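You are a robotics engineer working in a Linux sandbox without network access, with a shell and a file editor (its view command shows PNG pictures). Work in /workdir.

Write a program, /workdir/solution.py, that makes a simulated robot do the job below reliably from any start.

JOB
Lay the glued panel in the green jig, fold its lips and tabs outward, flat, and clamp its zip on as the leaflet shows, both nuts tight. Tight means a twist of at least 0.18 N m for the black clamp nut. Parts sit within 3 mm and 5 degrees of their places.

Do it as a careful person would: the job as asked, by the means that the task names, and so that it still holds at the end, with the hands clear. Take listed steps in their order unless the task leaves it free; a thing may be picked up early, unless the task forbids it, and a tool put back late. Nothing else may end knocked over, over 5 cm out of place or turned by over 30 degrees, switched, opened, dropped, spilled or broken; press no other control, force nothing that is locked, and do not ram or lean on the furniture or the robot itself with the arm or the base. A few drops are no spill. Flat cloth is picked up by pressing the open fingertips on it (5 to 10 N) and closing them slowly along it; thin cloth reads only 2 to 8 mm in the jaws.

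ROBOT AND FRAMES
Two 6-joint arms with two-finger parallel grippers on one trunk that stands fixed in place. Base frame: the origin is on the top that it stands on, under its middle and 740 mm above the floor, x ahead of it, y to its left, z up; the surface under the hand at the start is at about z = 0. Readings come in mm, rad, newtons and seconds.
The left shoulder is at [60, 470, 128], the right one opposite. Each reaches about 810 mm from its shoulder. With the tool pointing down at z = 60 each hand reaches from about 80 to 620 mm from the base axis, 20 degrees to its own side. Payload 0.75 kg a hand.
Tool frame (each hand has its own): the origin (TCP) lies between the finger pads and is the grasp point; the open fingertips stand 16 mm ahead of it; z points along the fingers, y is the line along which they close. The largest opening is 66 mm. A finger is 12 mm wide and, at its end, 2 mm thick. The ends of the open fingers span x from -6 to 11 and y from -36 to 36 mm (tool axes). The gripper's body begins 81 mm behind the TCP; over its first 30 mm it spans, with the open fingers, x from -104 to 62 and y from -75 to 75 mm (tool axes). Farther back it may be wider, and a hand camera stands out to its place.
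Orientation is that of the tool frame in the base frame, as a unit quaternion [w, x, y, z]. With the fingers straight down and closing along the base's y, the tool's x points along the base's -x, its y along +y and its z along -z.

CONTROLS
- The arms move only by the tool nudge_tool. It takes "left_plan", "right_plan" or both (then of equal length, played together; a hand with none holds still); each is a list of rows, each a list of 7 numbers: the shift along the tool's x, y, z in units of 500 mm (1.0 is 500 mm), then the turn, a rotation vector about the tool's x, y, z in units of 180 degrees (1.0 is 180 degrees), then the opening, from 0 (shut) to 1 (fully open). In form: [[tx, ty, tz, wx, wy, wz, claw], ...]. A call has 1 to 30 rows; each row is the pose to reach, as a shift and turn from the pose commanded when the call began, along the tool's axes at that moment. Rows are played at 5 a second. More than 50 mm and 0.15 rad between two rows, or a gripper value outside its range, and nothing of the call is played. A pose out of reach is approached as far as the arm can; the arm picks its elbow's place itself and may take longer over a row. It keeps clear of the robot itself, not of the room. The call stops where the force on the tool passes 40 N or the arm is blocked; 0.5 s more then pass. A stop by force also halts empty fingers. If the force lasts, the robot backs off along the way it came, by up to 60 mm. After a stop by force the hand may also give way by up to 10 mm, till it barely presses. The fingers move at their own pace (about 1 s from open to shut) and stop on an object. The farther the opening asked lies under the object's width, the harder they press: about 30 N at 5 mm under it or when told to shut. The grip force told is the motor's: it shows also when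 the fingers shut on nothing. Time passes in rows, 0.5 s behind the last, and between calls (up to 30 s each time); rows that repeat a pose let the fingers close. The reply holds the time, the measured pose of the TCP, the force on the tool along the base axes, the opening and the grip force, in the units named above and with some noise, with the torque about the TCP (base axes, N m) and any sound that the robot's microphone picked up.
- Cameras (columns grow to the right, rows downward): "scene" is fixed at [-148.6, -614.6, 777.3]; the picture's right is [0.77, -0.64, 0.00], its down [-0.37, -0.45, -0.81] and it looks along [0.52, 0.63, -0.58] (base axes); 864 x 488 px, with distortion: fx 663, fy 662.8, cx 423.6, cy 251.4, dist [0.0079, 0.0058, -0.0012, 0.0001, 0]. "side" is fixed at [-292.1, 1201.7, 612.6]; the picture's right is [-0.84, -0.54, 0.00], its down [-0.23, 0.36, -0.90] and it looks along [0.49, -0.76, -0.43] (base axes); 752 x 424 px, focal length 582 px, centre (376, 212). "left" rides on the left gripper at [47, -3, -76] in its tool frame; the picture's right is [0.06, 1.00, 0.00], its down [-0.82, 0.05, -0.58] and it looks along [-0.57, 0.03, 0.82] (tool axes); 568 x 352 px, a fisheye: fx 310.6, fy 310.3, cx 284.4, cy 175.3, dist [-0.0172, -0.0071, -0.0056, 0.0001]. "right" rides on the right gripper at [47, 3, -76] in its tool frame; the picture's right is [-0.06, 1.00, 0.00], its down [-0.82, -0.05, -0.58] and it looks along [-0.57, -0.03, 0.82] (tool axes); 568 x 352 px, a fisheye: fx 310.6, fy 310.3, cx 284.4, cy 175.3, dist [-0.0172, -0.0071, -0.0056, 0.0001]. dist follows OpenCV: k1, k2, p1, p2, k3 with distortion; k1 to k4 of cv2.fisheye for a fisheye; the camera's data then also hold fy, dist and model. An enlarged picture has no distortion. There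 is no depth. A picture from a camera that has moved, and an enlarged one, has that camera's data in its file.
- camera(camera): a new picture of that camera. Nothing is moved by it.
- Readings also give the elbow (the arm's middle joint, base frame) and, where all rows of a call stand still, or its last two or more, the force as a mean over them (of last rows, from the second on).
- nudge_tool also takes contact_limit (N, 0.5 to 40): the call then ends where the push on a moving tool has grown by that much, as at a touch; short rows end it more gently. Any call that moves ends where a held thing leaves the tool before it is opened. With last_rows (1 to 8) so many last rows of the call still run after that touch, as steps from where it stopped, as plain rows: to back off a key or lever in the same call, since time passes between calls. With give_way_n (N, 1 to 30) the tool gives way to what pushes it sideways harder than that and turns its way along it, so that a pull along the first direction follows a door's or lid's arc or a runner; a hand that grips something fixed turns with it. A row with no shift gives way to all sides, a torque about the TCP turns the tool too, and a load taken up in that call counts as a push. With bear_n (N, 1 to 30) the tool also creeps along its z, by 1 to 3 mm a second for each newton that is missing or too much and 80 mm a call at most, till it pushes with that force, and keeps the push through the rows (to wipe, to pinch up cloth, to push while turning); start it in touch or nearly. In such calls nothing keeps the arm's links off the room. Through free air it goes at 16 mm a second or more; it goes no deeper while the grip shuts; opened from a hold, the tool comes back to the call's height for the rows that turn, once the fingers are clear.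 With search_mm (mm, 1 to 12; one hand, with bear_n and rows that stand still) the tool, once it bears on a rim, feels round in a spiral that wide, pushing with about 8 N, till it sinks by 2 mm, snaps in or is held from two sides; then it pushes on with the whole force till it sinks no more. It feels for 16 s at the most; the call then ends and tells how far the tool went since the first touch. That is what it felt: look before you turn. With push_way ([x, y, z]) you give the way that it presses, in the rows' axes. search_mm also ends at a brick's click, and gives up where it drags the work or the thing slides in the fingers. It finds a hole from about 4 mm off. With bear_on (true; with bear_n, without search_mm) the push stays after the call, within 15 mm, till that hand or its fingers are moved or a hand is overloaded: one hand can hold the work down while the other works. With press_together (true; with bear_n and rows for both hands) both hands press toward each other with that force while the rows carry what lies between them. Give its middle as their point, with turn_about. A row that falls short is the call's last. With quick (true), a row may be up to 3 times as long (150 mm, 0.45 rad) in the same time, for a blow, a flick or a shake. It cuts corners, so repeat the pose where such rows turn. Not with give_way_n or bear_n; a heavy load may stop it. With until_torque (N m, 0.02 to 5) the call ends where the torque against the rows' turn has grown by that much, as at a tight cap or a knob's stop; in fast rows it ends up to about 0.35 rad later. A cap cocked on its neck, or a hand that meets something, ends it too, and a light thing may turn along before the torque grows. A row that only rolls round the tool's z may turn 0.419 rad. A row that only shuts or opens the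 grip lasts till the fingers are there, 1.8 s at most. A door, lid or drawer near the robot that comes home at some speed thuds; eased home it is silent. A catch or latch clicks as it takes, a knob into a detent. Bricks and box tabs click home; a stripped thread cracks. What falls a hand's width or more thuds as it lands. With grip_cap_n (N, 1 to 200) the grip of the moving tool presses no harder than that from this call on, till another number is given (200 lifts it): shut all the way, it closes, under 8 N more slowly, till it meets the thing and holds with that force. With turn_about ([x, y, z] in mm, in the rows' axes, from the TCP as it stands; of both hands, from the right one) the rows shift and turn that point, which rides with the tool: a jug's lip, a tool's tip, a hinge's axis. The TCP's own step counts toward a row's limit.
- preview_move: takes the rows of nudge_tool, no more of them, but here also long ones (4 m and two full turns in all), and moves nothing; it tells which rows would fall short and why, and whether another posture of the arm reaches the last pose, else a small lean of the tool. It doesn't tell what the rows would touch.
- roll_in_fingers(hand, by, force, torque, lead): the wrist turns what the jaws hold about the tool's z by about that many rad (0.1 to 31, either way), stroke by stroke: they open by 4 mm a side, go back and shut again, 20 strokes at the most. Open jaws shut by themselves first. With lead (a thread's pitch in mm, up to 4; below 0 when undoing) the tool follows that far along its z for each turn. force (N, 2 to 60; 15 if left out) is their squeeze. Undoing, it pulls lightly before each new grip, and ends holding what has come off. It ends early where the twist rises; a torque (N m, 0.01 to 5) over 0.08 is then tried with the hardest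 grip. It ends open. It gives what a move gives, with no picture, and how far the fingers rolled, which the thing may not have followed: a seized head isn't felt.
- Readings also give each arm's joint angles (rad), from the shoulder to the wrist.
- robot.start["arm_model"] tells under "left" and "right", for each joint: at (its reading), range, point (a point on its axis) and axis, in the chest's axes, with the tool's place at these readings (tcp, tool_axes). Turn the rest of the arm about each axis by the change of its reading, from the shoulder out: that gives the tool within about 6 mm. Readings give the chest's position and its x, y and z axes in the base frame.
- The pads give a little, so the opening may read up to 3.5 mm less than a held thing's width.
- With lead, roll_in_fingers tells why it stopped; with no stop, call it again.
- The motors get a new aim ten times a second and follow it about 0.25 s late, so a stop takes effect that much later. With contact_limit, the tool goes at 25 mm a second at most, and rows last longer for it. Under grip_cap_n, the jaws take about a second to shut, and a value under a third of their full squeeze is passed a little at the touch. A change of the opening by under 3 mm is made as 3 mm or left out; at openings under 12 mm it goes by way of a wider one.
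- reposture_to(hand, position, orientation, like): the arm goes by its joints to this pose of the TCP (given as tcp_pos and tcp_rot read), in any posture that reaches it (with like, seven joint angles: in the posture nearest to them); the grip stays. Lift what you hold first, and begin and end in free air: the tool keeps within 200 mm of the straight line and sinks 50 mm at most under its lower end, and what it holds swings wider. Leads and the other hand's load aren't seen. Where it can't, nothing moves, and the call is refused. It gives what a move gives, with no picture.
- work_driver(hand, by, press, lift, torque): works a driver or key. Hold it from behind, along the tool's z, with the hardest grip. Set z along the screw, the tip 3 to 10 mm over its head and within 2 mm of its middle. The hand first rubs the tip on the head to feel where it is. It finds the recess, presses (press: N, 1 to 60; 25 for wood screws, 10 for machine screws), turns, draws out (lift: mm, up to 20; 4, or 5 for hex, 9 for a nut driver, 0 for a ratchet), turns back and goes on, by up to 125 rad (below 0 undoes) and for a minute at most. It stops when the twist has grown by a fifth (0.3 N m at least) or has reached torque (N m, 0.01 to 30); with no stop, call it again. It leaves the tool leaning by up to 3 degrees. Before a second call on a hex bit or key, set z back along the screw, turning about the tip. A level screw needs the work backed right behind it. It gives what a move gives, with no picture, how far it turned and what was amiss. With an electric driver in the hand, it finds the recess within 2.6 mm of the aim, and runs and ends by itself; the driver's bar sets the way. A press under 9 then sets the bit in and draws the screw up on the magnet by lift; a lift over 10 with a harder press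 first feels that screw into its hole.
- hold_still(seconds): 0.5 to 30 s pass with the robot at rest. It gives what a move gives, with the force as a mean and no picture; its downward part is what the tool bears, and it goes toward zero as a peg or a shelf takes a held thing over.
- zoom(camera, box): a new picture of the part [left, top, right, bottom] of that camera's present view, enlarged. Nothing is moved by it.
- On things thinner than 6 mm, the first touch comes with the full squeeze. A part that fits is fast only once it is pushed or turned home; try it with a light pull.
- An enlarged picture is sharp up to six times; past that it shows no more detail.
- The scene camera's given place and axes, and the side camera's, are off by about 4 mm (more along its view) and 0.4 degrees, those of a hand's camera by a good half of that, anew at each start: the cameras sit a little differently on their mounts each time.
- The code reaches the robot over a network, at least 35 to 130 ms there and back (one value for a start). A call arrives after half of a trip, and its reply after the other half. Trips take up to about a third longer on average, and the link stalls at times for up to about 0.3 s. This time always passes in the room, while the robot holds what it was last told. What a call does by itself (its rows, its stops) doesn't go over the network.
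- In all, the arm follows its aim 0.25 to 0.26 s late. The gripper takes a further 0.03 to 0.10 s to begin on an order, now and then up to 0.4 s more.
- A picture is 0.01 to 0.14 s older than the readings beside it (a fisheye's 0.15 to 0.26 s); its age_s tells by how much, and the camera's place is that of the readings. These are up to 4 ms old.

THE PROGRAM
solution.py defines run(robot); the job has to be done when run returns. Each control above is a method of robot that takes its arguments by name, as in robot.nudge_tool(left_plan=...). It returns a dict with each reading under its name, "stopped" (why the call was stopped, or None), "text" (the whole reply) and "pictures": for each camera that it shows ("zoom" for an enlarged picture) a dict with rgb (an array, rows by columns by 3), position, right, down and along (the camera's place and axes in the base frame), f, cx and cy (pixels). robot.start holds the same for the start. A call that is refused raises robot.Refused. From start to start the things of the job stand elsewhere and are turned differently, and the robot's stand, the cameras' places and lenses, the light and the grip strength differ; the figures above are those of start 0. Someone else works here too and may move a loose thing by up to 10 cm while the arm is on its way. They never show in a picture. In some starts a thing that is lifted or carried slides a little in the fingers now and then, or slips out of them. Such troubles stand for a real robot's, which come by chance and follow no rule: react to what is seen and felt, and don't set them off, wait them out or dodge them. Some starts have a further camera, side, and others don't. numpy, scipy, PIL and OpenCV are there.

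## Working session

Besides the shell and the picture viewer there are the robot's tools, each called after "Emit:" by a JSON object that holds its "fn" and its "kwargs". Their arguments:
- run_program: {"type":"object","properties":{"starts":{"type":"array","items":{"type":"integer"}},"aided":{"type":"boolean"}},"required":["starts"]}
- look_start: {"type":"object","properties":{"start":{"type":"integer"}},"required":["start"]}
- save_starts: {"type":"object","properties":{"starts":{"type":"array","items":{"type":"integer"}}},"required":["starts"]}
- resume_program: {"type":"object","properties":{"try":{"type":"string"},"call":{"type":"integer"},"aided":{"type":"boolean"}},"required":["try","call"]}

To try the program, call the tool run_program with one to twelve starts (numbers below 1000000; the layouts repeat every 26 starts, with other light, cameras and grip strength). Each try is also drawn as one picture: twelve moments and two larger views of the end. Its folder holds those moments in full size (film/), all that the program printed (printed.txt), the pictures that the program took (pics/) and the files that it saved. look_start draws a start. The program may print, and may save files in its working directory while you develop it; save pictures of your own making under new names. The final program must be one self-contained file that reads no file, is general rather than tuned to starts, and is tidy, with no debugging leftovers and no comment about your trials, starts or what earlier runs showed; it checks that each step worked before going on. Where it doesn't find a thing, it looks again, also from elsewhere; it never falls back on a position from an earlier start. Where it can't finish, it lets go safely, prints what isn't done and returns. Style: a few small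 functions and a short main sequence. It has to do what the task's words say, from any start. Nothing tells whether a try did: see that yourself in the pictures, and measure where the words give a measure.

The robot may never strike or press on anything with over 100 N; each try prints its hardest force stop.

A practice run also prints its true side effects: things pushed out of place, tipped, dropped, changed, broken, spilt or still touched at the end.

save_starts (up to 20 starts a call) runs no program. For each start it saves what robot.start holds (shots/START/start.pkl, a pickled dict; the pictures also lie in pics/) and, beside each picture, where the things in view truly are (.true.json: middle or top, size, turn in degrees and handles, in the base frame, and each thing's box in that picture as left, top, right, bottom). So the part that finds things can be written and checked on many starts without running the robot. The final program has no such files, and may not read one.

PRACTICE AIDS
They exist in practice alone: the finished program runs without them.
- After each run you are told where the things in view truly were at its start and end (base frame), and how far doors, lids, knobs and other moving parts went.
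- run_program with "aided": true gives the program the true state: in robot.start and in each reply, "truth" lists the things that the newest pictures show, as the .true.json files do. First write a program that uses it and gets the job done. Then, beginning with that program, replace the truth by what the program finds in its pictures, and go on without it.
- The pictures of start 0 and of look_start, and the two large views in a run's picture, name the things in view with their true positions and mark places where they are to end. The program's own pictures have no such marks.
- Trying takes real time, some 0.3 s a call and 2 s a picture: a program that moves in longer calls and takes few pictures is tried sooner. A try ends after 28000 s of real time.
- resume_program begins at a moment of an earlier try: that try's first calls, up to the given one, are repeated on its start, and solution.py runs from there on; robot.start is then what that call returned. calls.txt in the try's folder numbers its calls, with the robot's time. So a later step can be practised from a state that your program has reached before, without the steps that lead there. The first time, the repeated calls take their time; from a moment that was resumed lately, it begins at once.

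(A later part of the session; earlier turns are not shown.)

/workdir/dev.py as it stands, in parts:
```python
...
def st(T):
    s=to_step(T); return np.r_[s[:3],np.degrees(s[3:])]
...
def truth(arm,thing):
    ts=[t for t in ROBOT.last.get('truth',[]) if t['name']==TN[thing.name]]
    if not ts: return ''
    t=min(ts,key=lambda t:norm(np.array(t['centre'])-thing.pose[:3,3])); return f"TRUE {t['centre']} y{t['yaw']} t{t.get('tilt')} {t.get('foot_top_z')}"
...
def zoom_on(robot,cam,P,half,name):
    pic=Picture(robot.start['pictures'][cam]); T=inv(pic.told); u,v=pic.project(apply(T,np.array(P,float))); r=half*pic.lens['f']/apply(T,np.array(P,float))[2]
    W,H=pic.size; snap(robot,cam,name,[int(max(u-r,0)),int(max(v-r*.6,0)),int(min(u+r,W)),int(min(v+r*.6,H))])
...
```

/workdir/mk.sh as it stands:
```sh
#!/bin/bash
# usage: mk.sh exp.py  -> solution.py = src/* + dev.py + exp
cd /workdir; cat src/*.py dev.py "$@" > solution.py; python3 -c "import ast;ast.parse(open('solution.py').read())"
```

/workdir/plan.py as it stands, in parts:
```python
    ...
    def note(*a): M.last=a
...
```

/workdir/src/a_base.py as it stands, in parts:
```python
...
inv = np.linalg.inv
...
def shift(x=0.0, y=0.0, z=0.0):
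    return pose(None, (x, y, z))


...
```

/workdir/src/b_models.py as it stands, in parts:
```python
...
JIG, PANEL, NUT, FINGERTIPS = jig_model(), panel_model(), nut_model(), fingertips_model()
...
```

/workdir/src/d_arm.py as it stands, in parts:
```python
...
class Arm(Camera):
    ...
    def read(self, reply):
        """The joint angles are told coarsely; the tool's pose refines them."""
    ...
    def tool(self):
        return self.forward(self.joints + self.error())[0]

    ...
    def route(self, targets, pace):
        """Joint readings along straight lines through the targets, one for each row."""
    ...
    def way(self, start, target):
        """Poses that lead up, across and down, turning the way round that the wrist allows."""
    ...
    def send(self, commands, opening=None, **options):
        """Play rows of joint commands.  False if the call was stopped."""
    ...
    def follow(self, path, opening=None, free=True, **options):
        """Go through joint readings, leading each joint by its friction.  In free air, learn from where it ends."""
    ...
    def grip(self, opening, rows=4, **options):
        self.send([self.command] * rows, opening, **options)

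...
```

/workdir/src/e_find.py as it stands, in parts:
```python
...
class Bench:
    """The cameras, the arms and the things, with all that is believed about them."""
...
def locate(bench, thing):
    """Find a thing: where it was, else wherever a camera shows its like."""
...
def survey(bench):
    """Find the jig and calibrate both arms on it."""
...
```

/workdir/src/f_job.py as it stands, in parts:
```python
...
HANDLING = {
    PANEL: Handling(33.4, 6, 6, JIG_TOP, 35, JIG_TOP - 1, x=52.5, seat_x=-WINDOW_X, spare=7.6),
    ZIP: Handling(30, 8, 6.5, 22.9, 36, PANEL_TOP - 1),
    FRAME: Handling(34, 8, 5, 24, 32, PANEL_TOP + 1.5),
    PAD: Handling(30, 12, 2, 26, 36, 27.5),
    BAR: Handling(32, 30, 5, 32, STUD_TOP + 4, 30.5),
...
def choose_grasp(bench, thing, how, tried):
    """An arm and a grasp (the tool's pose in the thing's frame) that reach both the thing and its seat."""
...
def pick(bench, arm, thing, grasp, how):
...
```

View /workdir/runs/087_start1015/film.png

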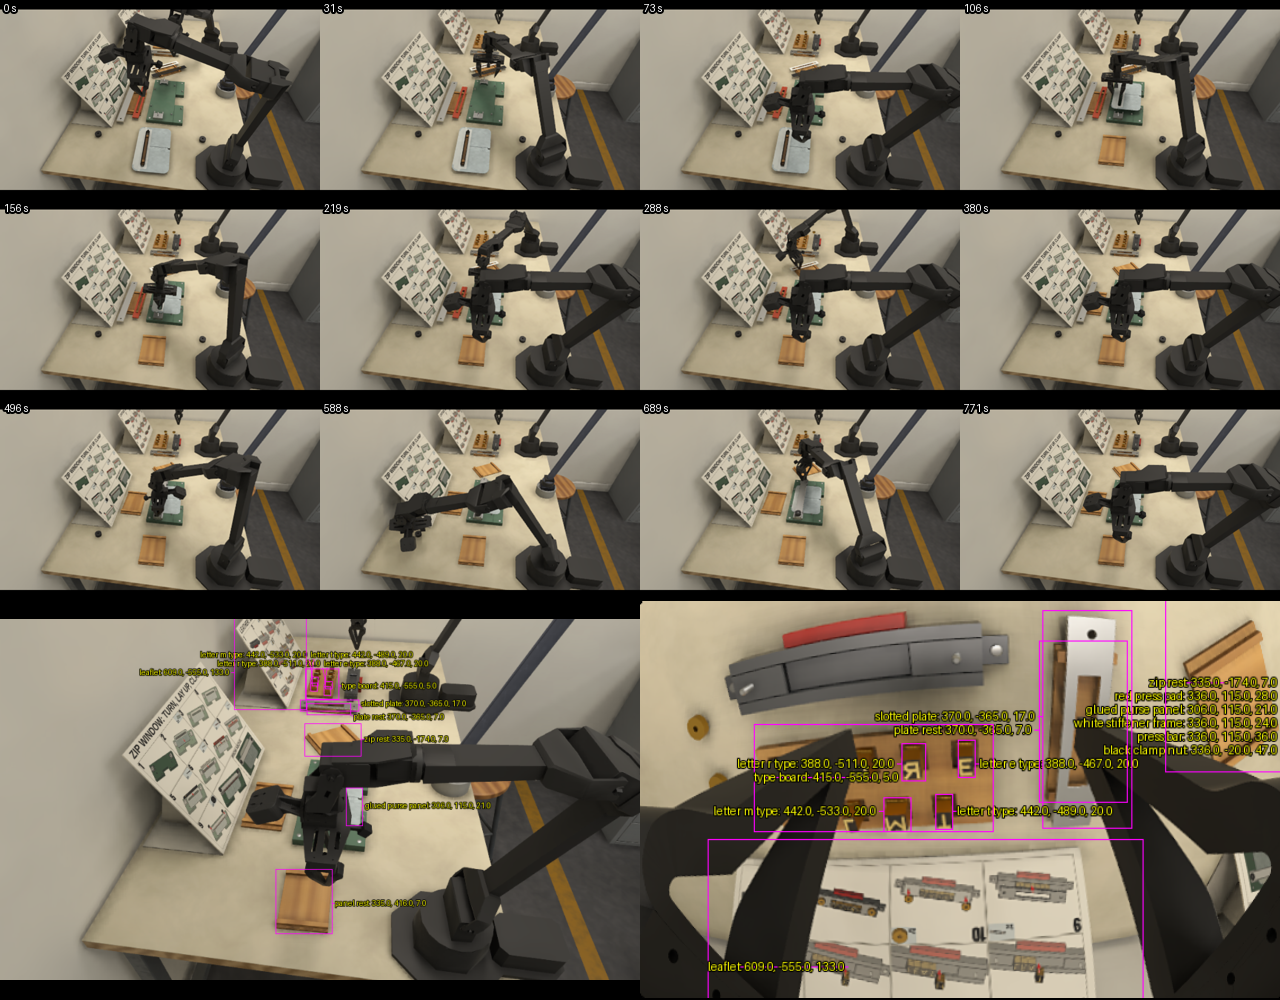

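View /workdir/runs/087_start1018/film.png

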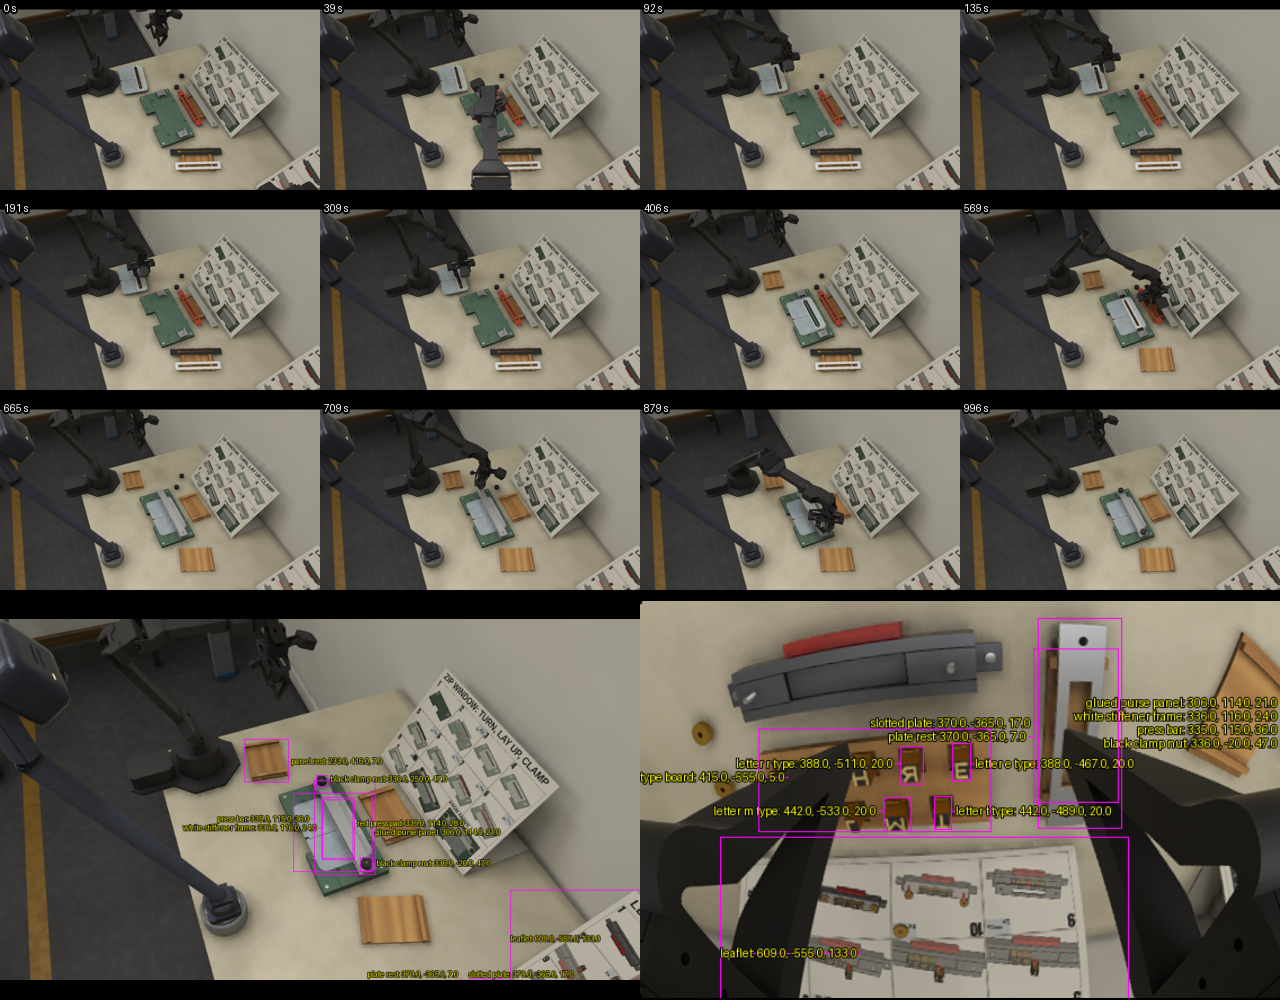

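```bash
cd /workdir; ls runs/087_start1018/pics | head -80 | tr '\n' ' '; echo; ls runs/087_start1015/film; cat dev.py | head -120
```

```text
000_left.json 000_left.png 000_right.json 000_right.png 000_scene.json 000_scene.png 000_side.json 000_side.png 003_scene.json 003_scene.png 005_left.json 005_left.png 008_left.json 008_left.png 011_left.json 011_left.png 013_left.json 013_left.png 016_left.json 016_left.png 021_right.json 021_right.png 023_right.json 023_right.png 026_right.json 026_right.png 028_right.json 028_right.png 032_left.json 032_left.png 035_scene.json 035_scene.png 037_left.json 037_left.png 040_left.json 040_left.png 059_left.json 059_left.png 061_left.json 061_left.png 064_left.json 064_left.png 088_left.json 088_left.png 091_left.json 091_left.png 093_left.json 093_left.png 114_left.json 114_left.png 117_left.json 117_left.png 119_left.json 119_left.png 134_left.json 134_left.png 136_left.json 136_left.png 139_left.json 139_left.png 154_left.json 154_left.png 157_left.json 157_left.png 159_left.json 159_left.png 170_left.json 170_left.png 175_left.json 175_left.png 186_left.json 186_left.png 188_left.json 188_left.png 202_left.json 202_left.png 211_left.json 211_left.png 225_left.json 225_left.png 
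00_0s.png
01_31s.png
02_73s.png
03_106s.png
04_156s.png
05_219s.png
06_288s.png
07_380s.png
08_496s.png
09_588s.png
10_689s.png
11_771s.png


# ---- dev helpers (not in final)
import pickle, json, time, glob
np.set_printoptions(precision=2, suppress=True, linewidth=200)
LOG=open('log.txt','a'); ROBOT=None
def note(*a):
    print(f'[{ROBOT.n}]',*a,file=LOG); LOG.flush()
log=note
def overlay(camera,picture,things,name,sc=2):
    im=cv2.resize(np.clip(picture.rgb[:,:,::-1],0,255).astype(np.uint8),None,fx=sc,fy=sc,interpolation=cv2.INTER_CUBIC)
    for t in things:
        T=inv(camera.eye(picture))@t.pose
        for o in t.model.outlines:
            P=apply(T,o.seen_from(inv(T)[:3,3]))
            for u,v in (picture.project(P[P[:,2]>5])+.5)*sc-.5:
                if abs(u)<5000 and abs(v)<5000: cv2.circle(im,(int(u*16),int(v*16)),16,(255,0,255),-1,cv2.LINE_AA,4)
    if name: cv2.imwrite(name,im)
    return im
def show(camera,picture,things,name): overlay(camera,picture,things,f'{ROBOT.n:03d}_{name}.jpg')
def tpose(t): return shift(t['centre'][0],t['centre'][1],t['foot_top_z'][0])@turn('z',t['yaw']+90)
def st(T):
    s=to_step(T); return np.r_[s[:3],np.degrees(s[3:])]
TN=dict(panel='glued purse panel',zip='black zip',frame='white stiffener frame',pad='red press pad',bar='press bar',nut='black clamp nut')
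def truth(arm,thing):
    ts=[t for t in ROBOT.last.get('truth',[]) if t['name']==TN[thing.name]]
    if not ts: return ''
    t=min(ts,key=lambda t:norm(np.array(t['centre'])-thing.pose[:3,3])); return f"TRUE {t['centre']} y{t['yaw']} t{t.get('tilt')} {t.get('foot_top_z')}"
class Rec:
    """robot proxy: counts calls, keeps the replies"""
    def __init__(s,robot): s.r=robot; s.last=s.first=s.start=robot.start; s.Refused=robot.Refused; s.n=0; s.calls=[]; s.truth={t["name"]:t for t in robot.start.get("truth",[])}
    def __getattr__(s,k):
        f=getattr(s.r,k)
        def g(**kw):
            r=f(**kw); s.n+=1; s.calls.append((k,kw,r)); s.last=r
            for t in r.get('truth',[]): s.truth[t['name']]=t
            return r
        return g
    def dump(s): pickle.dump(dict(start=s.start,calls=s.calls),open('rec.pkl','wb'))
job=run; FIRST,LAST=0,None
def prepare(b): return b
def finish(b,steps):
    b.robot.camera(camera='scene'); note('FINISH', [s[0] for s in steps])
    if steps: import builtins; builtins.print('NOT DONE',steps[0][0])
def main(robot): job(robot)
def run(robot):
    global ROBOT
    ROBOT=robot=Rec(robot)
    global print
    import builtins,traceback
    print=lambda *a,**k: builtins.print(*a,**k) if 'file' in k else None
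    try: main(robot)
    except Exception as e: note(traceback.format_exc()); builtins.print('FAILED',repr(e))
    finally: robot.dump()
def parts(b): return [b.belief]+b.belief.parts
def save(b,tag=''):
    S=[]
    for o in parts(b):
        S.append({k:v for k,v in o.__dict__.items() if isinstance(v,(np.ndarray,float,int,bool,np.floating,np.bool_))})
        S[-1]['_holder']=getattr(getattr(o,'holder',None),'name',None)
    pickle.dump(dict(S=S,start=ROBOT.first,n=ROBOT.n,truth=ROBOT.truth,stack=[parts(b).index(t) for t in b.stack],extra={k:v for k,v in b.__dict__.items() if k=='rests'}),open(f'ck_{ROBOT.n}.pkl','wb')); note('checkpoint',tag)
def resume(robot,run,call):
    D=pickle.load(open(f'/workdir/runs/{run}/ck_{call}.pkl','rb')); now=robot.start; robot.start=robot.first=D['start']; robot.n=D['n']; robot.truth=D['truth']
    b=Bench(robot)
    for o,S in zip(parts(b),D['S']):
        h=S.pop('_holder'); o.__dict__.update(S)
        if isinstance(o,Thing): o.holder=getattr(b,h) if h else None
    b.stack={parts(b)[k] for k in D['stack']}; b.__dict__.update(D['extra'])
    if 'left_tcp_rot' in now: b.left.read(now); b.right.read(now)
    return b
def snap(robot,cam,name,box=None):
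    r=robot.zoom(camera=cam,box=box)['pictures']['zoom'] if box else robot.camera(camera=cam)['pictures'][cam]
    cv2.imwrite(f'{robot.n:03d}_{name}.jpg',np.asarray(r['rgb'])[:,:,::-1])
def zoom_on(robot,cam,P,half,name):
    pic=Picture(robot.start['pictures'][cam]); T=inv(pic.told); u,v=pic.project(apply(T,np.array(P,float))); r=half*pic.lens['f']/apply(T,np.array(P,float))[2]
    W,H=pic.size; snap(robot,cam,name,[int(max(u-r,0)),int(max(v-r*.6,0)),int(min(u+r,W)),int(min(v+r*.6,H))])
def lips(robot): return [t['now'] for k,t in sorted(robot.truth.items()) if 'now' in t]
```

```bash
cd /workdir && cat > e18.py <<'E'

LAST = 3
E
./mk.sh e18.py; cat tl.sh; grep -h "grip \|lifted\|trouble" runs/085*/log.txt | awk 'NR<0'; for d in runs/085*; do grep -h -m3 -E "\] (down|grip|lifted) " $d/log.txt | cut -c1-150; done
```

```text
#!/bin/bash
# tl.sh run from to [pattern] [width]
awk -F']' -v a=$2 -v b=$3 '{n=substr($1,2)+0; if(n>=a && n<=b) print}' /workdir/runs/$1/log.txt | grep -E "${4:-.}" | grep -v '  touch' | sed -E 's/ +/ /g; s/\[ /[/g; s/\.0([],])/\1/g; s/the commanded pose.*one//; s/the (left|right) hand was stopped: (stopped in)?//' | cut -c1-${5:-170}
[38] down [-0.27  0.72 -1.25  0.31 -0.12 -0.04] [-4.9 -0.1 -3.5] tips -4.760991834123301
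[39] grip 33.2 7.3 TRUE [342.0, 488.0, 15.0] y-89.0 t0 [14.0, 16.0]
[40] lifted 33.2 TRUE [343.0, 488.0, 35.0] y-89.0 t0 [34.0, 36.0]
[39] down [-1.54 -0.67 -0.04 -0.17  0.18 -0.34] [ 3.5 -0.2 -0.1] tips -5.966458490248611
[40] grip 33.2 6.6 TRUE [319.0, 402.0, 15.0] y-91.0 t0 [14.0, 16.0]
[41] lifted 33.2 TRUE [318.0, 400.0, 33.0] y-91.0 t0 [32.0, 35.0]
[38] down [ 0.29  0.71  0.13 -0.13  0.14 -0.13] [-0.5  1.4 -1.6] tips -6.135010865332518
[39] grip 33.2 8.0 TRUE [277.0, 423.0, 15.0] y-103.0 t0 [14.0, 16.0]
[40] lifted 33.2 TRUE [277.0, 423.0, 35.0] y-104.0 t0 [34.0, 36.0]
[52] down [-0.7   0.4   0.2  -0.01  0.04  0.12] [5.6 1.1 0.3] tips -6.20271300452632
[53] grip 33.4 4.9 TRUE [288.0, 516.0, 15.0] y-101.0 t0 [14.0, 16.0]
[54] lifted 33.4 TRUE [288.0, 516.0, 34.0] y-101.0 t0 [33.0, 35.0]
[40] down [-0.28  0.87  0.11 -0.06  0.08  0.02] [-2.3  0.8  0.7] tips -6.111979143988686
[41] grip 33.2 7.3 TRUE [300.0, 476.0, 15.0] y-82.0 t0 [14.0, 15.0]
[42] lifted 33.2 TRUE [301.0, 476.0, 33.0] y-81.0 t0 [32.0, 34.0]
[38] down [-1.28  0.59  0.44  0.05 -0.37 -0.32] [-4.3  1.2 -0.3] tips -6.486552228959518
[39] grip 33.4 4.5 TRUE [264.0, 395.0, 15.0] y-81.0 t0 [14.0, 16.0]
[40] lifted 33.4 TRUE [263.0, 395.0, 34.0] y-81.0 t0 [33.0, 35.0]
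[39] down [-0.2   0.71  1.32 -0.11  0.04 -0.08] [-4.5  1.4  1.6] tips -7.316593403212213
[40] grip 33.0 6.3 TRUE [288.0, 427.0, 15.0] y-84.0 t0 [14.0, 16.0]
[41] lifted 33.0 TRUE [290.0, 427.0, 35.0] y-84.0 t0 [33.0, 36.0]
[43] down [-0.04 -0.05 -0.27  0.1   0.1  -0.01] [-3.6 -0.1 -2.8] tips -5.73000646645008
[44] grip 33.6 3.8 TRUE [251.0, 452.0, 15.0] y-88.0 t0 [14.0, 16.0]
[45] lifted 33.6 TRUE [251.0, 452.0, 34.0] y-88.0 t0 [34.0, 35.0]
[43] down [ 0.11 -0.14 -0.1  -0.16 -0.03 -0.06] [-1.   1.8 -3. ] tips -5.900822553265549
[44] grip 33.6 4.2 TRUE [324.0, 404.0, 15.0] y-88.0 t0 [14.0, 16.0]
[45] lifted 33.6 TRUE [325.0, 403.0, 35.0] y-88.0 t0 [34.0, 36.0]
[40] down [-0.28  0.83  0.68  0.15  0.16  0.74] [-0.3 -0.1 -1.5] tips -6.681395040901711
[41] grip 33.6 4.4 TRUE [237.0, 428.0, 15.0] y-94.0 t0 [14.0, 16.0]
[42] lifted 33.6 TRUE [236.0, 429.0, 35.0] y-95.0 t0 [34.0, 37.0]
[42] down [-0.63  0.04  0.44  0.43  0.15 -0.03] [-2.9 -0.5 -3. ] tips -6.442057116201086
[43] grip 33.7 4.8 TRUE [279.0, 397.0, 15.0] y-87.0 t0 [14.0, 16.0]
[44] lifted 33.7 TRUE [278.0, 397.0, 35.0] y-87.0 t0 [34.0, 35.0]
[41] down [-0.13 -0.24 -0.   -0.08  0.04 -0.11] [-1.8 -0.5 -2. ] tips -6.000099203051553
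[42] grip 33.6 4.5 TRUE [314.0, 466.0, 15.0] y-87.0 t0 [14.0, 16.0]
[43] lifted 33.6 TRUE [314.0, 466.0, 34.0] y-87.0 t0 [32.0, 35.0]
```

Emit:
{"fn": "run_program", "kwargs": {"starts": [1018,1022], "aided": true}}

```text
start 1018: the program ran to its end; ended at 185 s after 96 calls; force stops 0; side effects: none; picture: runs/089_start1018/film.png
truly, at the start (base frame, mm): glued purse panel middle [232.0, 416.0, 15.0], turned -99.0 degrees; black zip middle [355.0, -118.0, 17.0], turned -20.0 degrees; white stiffener frame middle [332.0, -179.0, 15.0], turned -20.0 degrees; red press pad middle [438.0, 115.0, 17.0], turned -90.0 degrees; press bar middle [502.0, 115.0, 18.0], turned -90.0 degrees; black clamp nut middle [439.0, 270.0, 8.0], turned 130.0 degrees; black clamp nut middle [502.0, 337.0, 8.0], turned -74.0 degrees; letter e type middle [388.0, -467.0, 20.0], turned -90.0 degrees; letter r type middle [388.0, -511.0, 20.0], turned 90.0 degrees; letter t type middle [442.0, -489.0, 20.0], turned -90.0 degrees; letter m type middle [442.0, -533.0, 20.0], turned -90.0 degrees; slotted plate middle [370.0, -365.0, 17.0], turned 0.0 degrees; type board middle [415.0, -555.0, 5.0], turned -90.0 degrees; plate rest middle [370.0, -365.0, 7.0], turned -90.0 degrees; leaflet middle [609.0, -555.0, 133.0], turned -90.0 degrees; upper window lip middle [269.0, 410.0, 19.0], turned to 68.0 degrees (shut 0.0, open 110.0)
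truly, at the end (base frame, mm): glued purse panel middle [305.0, 114.0, 21.0], turned -90.0 degrees; black zip middle [355.0, -118.0, 17.0], turned -20.0 degrees; white stiffener frame middle [332.0, -179.0, 15.0], turned -20.0 degrees; red press pad middle [438.0, 115.0, 17.0], turned -90.0 degrees; press bar middle [502.0, 115.0, 18.0], turned -90.0 degrees; black clamp nut middle [439.0, 270.0, 8.0], turned 130.0 degrees; black clamp nut middle [502.0, 337.0, 8.0], turned -74.0 degrees; letter e type middle [388.0, -467.0, 20.0], turned -90.0 degrees; panel rest middle [232.0, 416.0, 7.0], turned -99.0 degrees; letter r type middle [388.0, -511.0, 20.0], turned 90.0 degrees; slotted plate middle [370.0, -365.0, 17.0], turned 0.0 degrees; plate rest middle [370.0, -365.0, 7.0], turned -90.0 degrees; letter t type middle [442.0, -489.0, 20.0], turned -90.0 degrees; letter m type middle [442.0, -533.0, 20.0], turned -90.0 degrees; type board middle [415.0, -555.0, 5.0], turned -90.0 degrees; first end tab middle [336.0, 201.0, 22.0], turned to -0.0 degrees (shut 0.0, open 110.0)
truly, parts that move: upper window lip turns from 0 (shut) to 110 (open) degrees: 68 at the start, -0 to 68 on the way, -0 at the end; lower window lip turns from 0 (shut) to 110 (open) degrees: 68 at the start, -0 to 68 on the way, -0 at the end; first end tab turns from 0 (shut) to 110 (open) degrees: 68 at the start, -0 to 68 on the way, -0 at the end; second end tab turns from 0 (shut) to 110 (open) degrees: 68 at the start, -0 to 68 on the way, -0 at the end

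start 1022: the program ran to its end; ended at 210 s after 106 calls; force stops 0; side effects: none; picture: runs/089_start1022/film.png
truly, at the start (base frame, mm): glued purse panel middle [287.0, 515.0, 15.0], turned -101.0 degrees; black zip middle [397.0, -34.0, 17.0], turned -19.0 degrees; white stiffener frame middle [375.0, -96.0, 15.0], turned -19.0 degrees; red press pad middle [438.0, 215.0, 17.0], turned -90.0 degrees; press bar middle [502.0, 215.0, 18.0], turned -90.0 degrees; black clamp nut middle [479.0, 526.0, 8.0], turned 110.0 degrees; black clamp nut middle [248.0, 236.0, 8.0], turned -157.0 degrees; letter m type middle [442.0, -433.0, 20.0], turned -90.0 degrees; letter r type middle [388.0, -411.0, 20.0], turned 90.0 degrees; type board middle [415.0, -455.0, 5.0], turned -90.0 degrees; letter t type middle [442.0, -389.0, 20.0], turned -90.0 degrees; letter e type middle [388.0, -367.0, 20.0], turned -90.0 degrees; leaflet middle [609.0, -455.0, 133.0], turned -90.0 degrees; slotted plate middle [370.0, -265.0, 17.0], turned 0.0 degrees; upper window lip middle [324.0, 508.0, 19.0], turned to 68.0 degrees (shut 0.0, open 110.0); lower window lip middle [311.0, 511.0, 19.0], turned to 68.0 degrees (shut 0.0, open 110.0)
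truly, at the end (base frame, mm): glued purse panel middle [304.0, 215.0, 21.0], turned -90.0 degrees; black zip middle [397.0, -34.0, 17.0], turned -19.0 degrees; white stiffener frame middle [375.0, -96.0, 15.0], turned -19.0 degrees; red press pad middle [438.0, 215.0, 17.0], turned -90.0 degrees; press bar middle [502.0, 215.0, 18.0], turned -90.0 degrees; black clamp nut middle [479.0, 526.0, 8.0], turned 110.0 degrees; black clamp nut middle [182.0, 231.0, 8.0], turned -157.0 degrees; panel rest middle [287.0, 515.0, 7.0], turned -101.0 degrees; letter r type middle [388.0, -411.0, 20.0], turned 90.0 degrees; letter e type middle [388.0, -367.0, 20.0], turned -90.0 degrees; type board middle [415.0, -455.0, 5.0], turned -90.0 degrees; letter m type middle [442.0, -433.0, 20.0], turned -90.0 degrees; first end tab middle [335.0, 302.0, 22.0], turned to -0.0 degrees (shut 0.0, open 110.0); letter t type middle [442.0, -389.0, 20.0], turned -90.0 degrees; slotted plate middle [370.0, -265.0, 17.0], turned 0.0 degrees; plate rest middle [370.0, -265.0, 7.0], turned -90.0 degrees
truly, parts that move: upper window lip turns from 0 (shut) to 110 (open) degrees: 68 at the start, -0 to 68 on the way, -0 at the end; lower window lip turns from 0 (shut) to 110 (open) degrees: 68 at the start, -0 to 68 on the way, -0 at the end; second end tab turns from 0 (shut) to 110 (open) degrees: 68 at the start, -0 to 68 on the way, -0 at the end; first end tab turns from 0 (shut) to 110 (open) degrees: 68 at the start, -0 to 68 on the way, -0 at the end
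```

```bash
cd /workdir && for s in 1018 1022; do ./tl.sh 089_start$s 0 400 'down|grip|lifted|trouble|in hand|grasp ' 190; echo; done
```

```text
[29] grasp panel left 0 -90 0 30
[31] pregrasp 0.9 65/66 e15/15 s0.08 [232.44 415.07 14.07 0.02 -0.01 -8.45]
[38] down [-0.86 -0.11 0.42 0.25 -0.05 0.3 ] [2.9 0.1 -1.9] tips -6.424491082928622
[39] grip 33.4 7.3 TRUE [232, 416, 15] y-99.0 t0 [14, 15]
[40] lifted 33.4 TRUE [232, 416, 34] y-99.0 t0 [33, 35]
[42] in hand 0.0 0.2 28/40 e1/12 s-0.02 [3.88 -52.5 9.57 -127.25 -127.25 0.06] in jig [-30.1 2.9 44.9 0.58 -0.1 0.2 ] TRUE [306, 118, 35] y-90.0 t9 [22, 47]
[50] in hand 0.625 0.2 31/40 e3/12 s-0.02 [3.2 -52.64 9.32 -127.08 -127.14 0.98] in jig [-31.49 -0.28 37.06 0.94 -0.22 -0.08] TRUE [304, 116, 30] y-90.0 t6 [22, 39]
[56] in hand 0.6666666666666666 0.6 32/40 e4/12 s-0.02 [2.1 -52.79 9.39 -127.13 -126.55 3.07] in jig [-30.64 -1.13 35.02 1.42 -0.63 0.36] TRUE [305, 116, 28] y-90.0 t6 [21, 36]
[63] in hand 0.8765652951699463 13.9 50/56 e11/13 s0.02 [-0.08 -51.74 17.26 126.1 124.5 -7.08] in jig [-29.49 -2.19 26.19 -0.38 -4.16 0.56] TRUE [305, 116, 27] y-89.0 t5 [20, 35]

[47] grasp panel left 0 -90 0 30
[49] pregrasp 0.7 66/67 e13/13 s-0.00 [286.91 515.77 14.02 -0.02 -0.05 -10.75]
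[56] down [-1.14 0.2 0.32 0.01 -0.16 0.36] [0.7 0.6 -1.5] tips -6.336819385224652
[57] grip 33.3 4.7 TRUE [288, 515, 15] y-101.0 t0 [14, 15]
[58] lifted 33.3 TRUE [288, 515, 35] y-101.0 t0 [34, 36]
[60] in hand 0.6948924731182795 3.9 32/43 e7/12 s-0.01 [2.97 -52.86 8.6 124.57 126.14 3.59] in jig [-30.78 -1.01 46.66 -3.13 -0.48 -0.96] TRUE [304, 216, 46] y-90.0 t0 [45, 48]
[68] in hand 1.0 6.3 43/43 e12/12 s0.04 [4.03 -52.72 9.31 -127.29 -126.9 0.93] in jig [-31.05 0.72 34.96 4.16 0.19 0.93] TRUE [304, 217, 35] y-89.0 t4 [27, 43]
[74] in hand 0.6666666666666666 0.0 35/43 e4/12 s-0.00 [3.94 -52.72 9.23 -127.32 -126.84 1.02] in jig [-30.69 -0.21 34.65 0.05 0.13 0.1 ] TRUE [305, 216, 35] y-90.0 t1 [32, 37]
```

```bash
cd /workdir && python3 - <<'E'
import cv2,numpy as np,glob
d='runs/087_start1018/pics/'
ns=[32,37,40,59,61,64,88,93,114,119,134,139,154,159,170,175,186,188,202,211]
ims=[]
for n in ns:
    im=cv2.imread(d+f'{n:03d}_left.png'); im=cv2.resize(im,None,fx=.7,fy=.7,interpolation=cv2.INTER_AREA)
    cv2.putText(im,str(n),(5,20),0,.7,(0,0,255),2); ims.append(im)
cv2.imwrite('v/s1018.jpg',np.vstack([np.hstack(ims[k:k+4]) for k in range(0,20,4)]))
E
sed -n 28,95p runs/087_start1018/calls.txt | awk '{printf "%s:%s:%s ", $1,$2,substr($4,1,3)}'
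```

```text
28:67.3:nud 29:67.4:cam 30:73.1:nud 31:73.2:cam 32:75.1:nud 33:76.5:nud 34:77.9:nud 35:78.9:nud 36:79.9:nud 37:80.9:nud 38:81.9:nud 39:82.8:nud 40:85.4:nud 41:87.7:nud 42:90.0:nud 43:91.8:nud 44:93.2:nud 45:98.4:nud 46:98.5:cam 47:100.9:nud 48:101.0:cam 49:107.9:nud 50:108.0:cam 51:109.9:nud 52:111.3:nud 53:112.7:nud 54:114.1:nud 55:115.5:nud 56:117.0:nud 57:118.4:nud 58:119.4:nud 59:120.5:nud 60:121.5:nud 61:122.3:nud 62:123.3:nud 63:124.2:nud 64:127.2:nud 65:129.4:nud 66:131.5:nud 67:133.3:nud 68:134.7:nud 69:140.4:nud 70:140.5:cam 71:142.8:nud 72:143.0:cam 73:149.6:nud 74:149.7:cam 75:151.4:nud 76:152.8:nud 77:154.2:nud 78:155.6:nud 79:157.0:nud 80:158.0:nud 81:159.0:nud 82:160.0:nud 83:160.8:nud 84:161.6:nud 85:162.4:nud 86:165.3:nud 87:167.5:nud 88:169.7:nud 89:171.6:nud 90:173.0:nud 91:178.2:nud 92:178.4:cam 93:180.8:nud 94:180.8:cam 95:186.0:nud 
```

View /workdir/v/s1018.jpg

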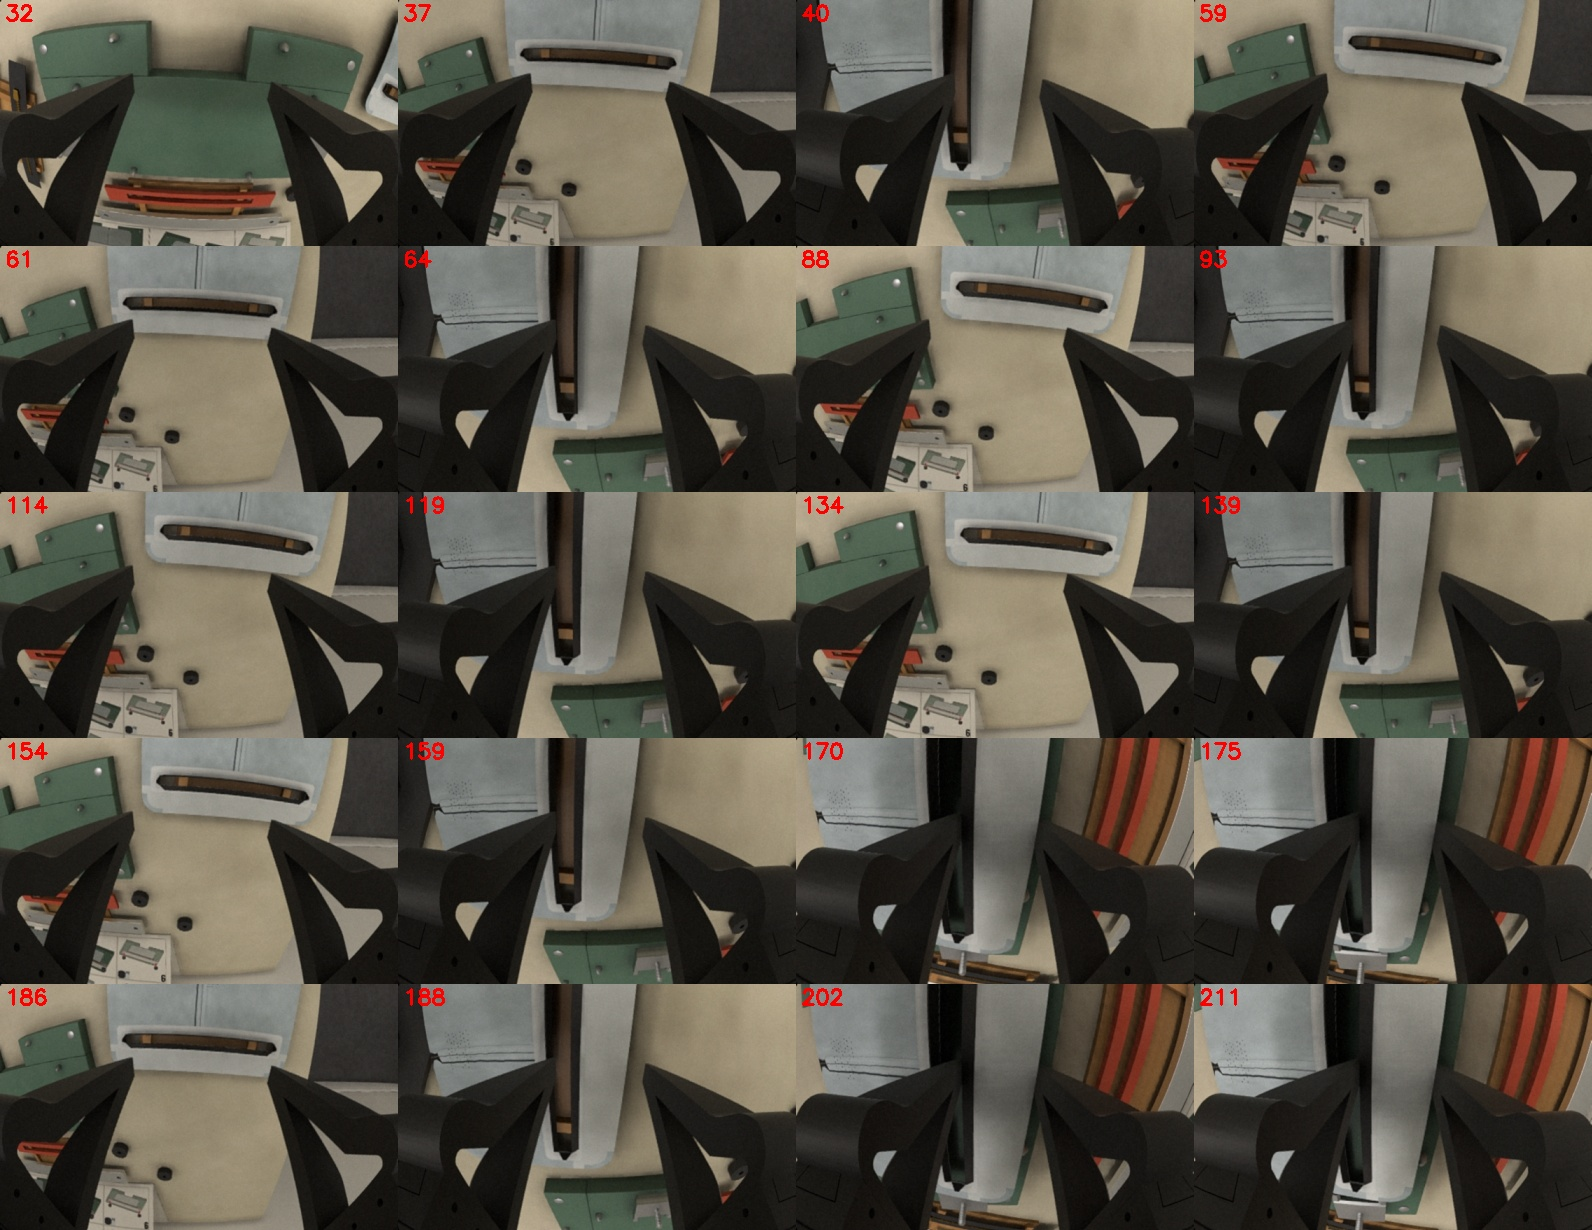

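```bash
cd /workdir && python3 - <<'E'
import glob,re
for f in sorted(glob.glob('runs/0[5-8]*/log.txt')):
    run=f.split('/')[1]
    if int(run[:3]) in (60,61,62,78,79,80,81,82,83,84): continue
    L=open(f).read().splitlines()
    part=None; last=None
    for i,l in enumerate(L):
        m=re.search(r'\] grasp (\w+)',l)
        if m: part=m.group(1)
        if '] grip ' in l: grip=l
        if ('left the tool' in l or 'slipped' in l) and 'trouble' in l:
            prev=[x for x in L[:i] if 'touch' not in x][-1]
            n=int(l[1:l.index(']')]); pn=int(prev[1:prev.index(']')])
            print(run,part,re.search(r'row \d+',l).group(0) if 'row' in l else 'slipped','after',prev.split('] ')[1][:9],'+%d'%(n-pn),' '.join(grip.split()[2:4]),re.sub(r'.*TRUE','',l)[:60] if 'TRUE' in l else '')
E
grep -h "left the tool" runs/075*/printed.txt runs/076*/printed.txt runs/08[678]*/printed.txt | cut -c1-70
```

```text
051_start5 zip row 5 after lifted 29 +1 29.2 8.8  [324.0, -140.0, 17.0] y20.0 t0 [14.0, 19.0]
051_start7 panel row 9 after lifted 33 +1 33.3 7.3  [272.0, 353.0, 21.0] y-92.0 t7 [5.0, 36.0]
053_start30 panel row 4 after lifted 33 +1 33.2 7.1  [231.0, 416.0, 15.0] y-97.0 t0 [14.0, 15.0]
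053_start30 panel row 4 after lifted 33 +1 33.2 5.1  [233.0, 416.0, 15.0] y-97.0 t0 [14.0, 15.0]
055_start30 panel row 4 after lifted 33 +1 33.2 7.9  [233.0, 416.0, 15.0] y-99.0 t0 [14.0, 15.0]
055_start30 panel row 4 after lifted 33 +1 33.2 5.3  [237.0, 416.0, 15.0] y-99.0 t0 [14.0, 15.0]
058_start61 bar row 6 after lifted 31 +1 31.6 33.3  [497.0, 103.0, 18.0] y-79.0 t0 [14.0, 22.0]
063_start108 panel row 6 after lifted 33 +1 33.2 4.3  [310.0, 129.0, 28.0] y-91.0 t4 [19.0, 38.0]
063_start110 zip row 7 after lifted 29 +1 29.3 8.8  [331.0, -112.0, 17.0] y22.0 t0 [14.0, 19.0]
063_start110 zip row 4 after grip 29.5 +1 29.5 5.0  [332.0, -112.0, 17.0] y21.0 t0 [14.0, 19.0]
065_start14 panel row 7 after grip 33.2 +1 33.2 7.5  [239.0, 406.0, 15.0] y-91.0 t0 [14.0, 15.0]
068_start134 panel row 4 after lifted 33 +1 33.6 4.6  [232.0, 416.0, 15.0] y-99.0 t0 [14.0, 15.0]
068_start134 panel row 4 after lifted 33 +1 33.3 6.5  [234.0, 417.0, 15.0] y-98.0 t0 [14.0, 15.0]
068_start141 frame row 6 after grip 33.6 +1 33.6 6.2  [366.0, -164.0, 15.0] y-1.0 t0 [14.0, 16.0]
069_start132 panel row 7 after grip 33.3 +1 33.3 7.2  [297.0, 411.0, 15.0] y-75.0 t0 [14.0, 15.0]
069_start146 frame row 7 after grip 33.6 +1 33.6 6.4  [329.0, -187.0, 15.0] y-16.0 t0 [14.0, 16.0]
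069_start157 bar row 5 after lifted 31 +1 31.6 21.6  [504.0, 150.0, 18.0] y-81.0 t0 [14.0, 22.0]
069_start160 panel row 4 after lifted 33 +1 33.3 5.7  [233.0, 416.0, 15.0] y-99.0 t0 [14.0, 15.0]
069_start160 panel row 5 after grip 33.6 +1 33.6 3.5  [305.0, 115.0, 21.0] y-90.0 t0 [20.0, 21.0]
071_start146 panel row 8 after grip 33.4 +1 33.4 6.0  [330.0, 406.0, 15.0] y-86.0 t0 [14.0, 15.0]
072_start163 panel row 7 after lifted 33 +1 33.6 5.5  [256.0, 420.0, 15.0] y-89.0 t0 [14.0, 15.0]
073_start185 panel row 8 after lifted 33 +1 33.5 5.0  [319.0, 310.0, 37.0] y-92.0 t17 [6.0, 68.0]
073_start191 panel row 5 after grip 33.1 +1 33.1 8.3  [305.0, 115.0, 21.0] y-90.0 t0 [20.0, 21.0]
074_start218 panel row 6 after lifted 33 +1 33.2 5.4  [296.0, 452.0, 15.0] y-81.0 t0 [14.0, 15.0]
077_start50 panel row 6 after grip 33.5 +1 33.5 5.8  [252.0, 466.0, 15.0] y-93.0 t0 [14.0, 15.0]
Trying again: the left hand was stopped: stopped in row 4 (left hand):
Trying again: the right hand was stopped: stopped in row 6 (right hand
Trying again: the left hand was stopped: stopped in row 4 (left hand):
Trying again: the left hand was stopped: stopped in row 4 (left hand):
Trying again: the left hand was stopped: stopped in row 4 (left hand):
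Trying again: the left hand was stopped: stopped in row 4 (left hand):
Trying again: the left hand was stopped: stopped in row 4 (left hand):
Trying again: the left hand was stopped: stopped in row 8 (left hand):
```

```bash
cd /workdir && cat > e19.py <<'E'

def main(robot):
    b = Bench(robot)
    survey(b)
    locate(b, b.panel)
    how = HANDLING[PANEL]
    arm, grasp, seat = choose_grasp(b, b.panel, how, [])
    pick(b, arm, b.panel, grasp, how)
    target = b.jig.pose @ shift(0, 0, how.hover + 10 - seat[2, 3]) @ seat @ inv(b.panel.local)
    path = arm.route(arm.way(arm.tool(), target), 30)
    for k, q in enumerate(path):
        ok = arm.follow([q], free=False)
        arm.send([arm.command])
        note('step', k, st(arm.tool())[:3], np.degrees(arm.joints), arm.width, arm.force, truth(arm, b.panel))
        if k in (0, 1, 2, 3, 4):
            for cam in ('scene', 'side'):
                if cam in robot.start['pictures']:
                    zoom_on(robot, cam, (190, 420, 50), 200, f'{cam}{k}')
        if not ok:
            break
E
./mk.sh e19.py
```

```text
(no output)
```

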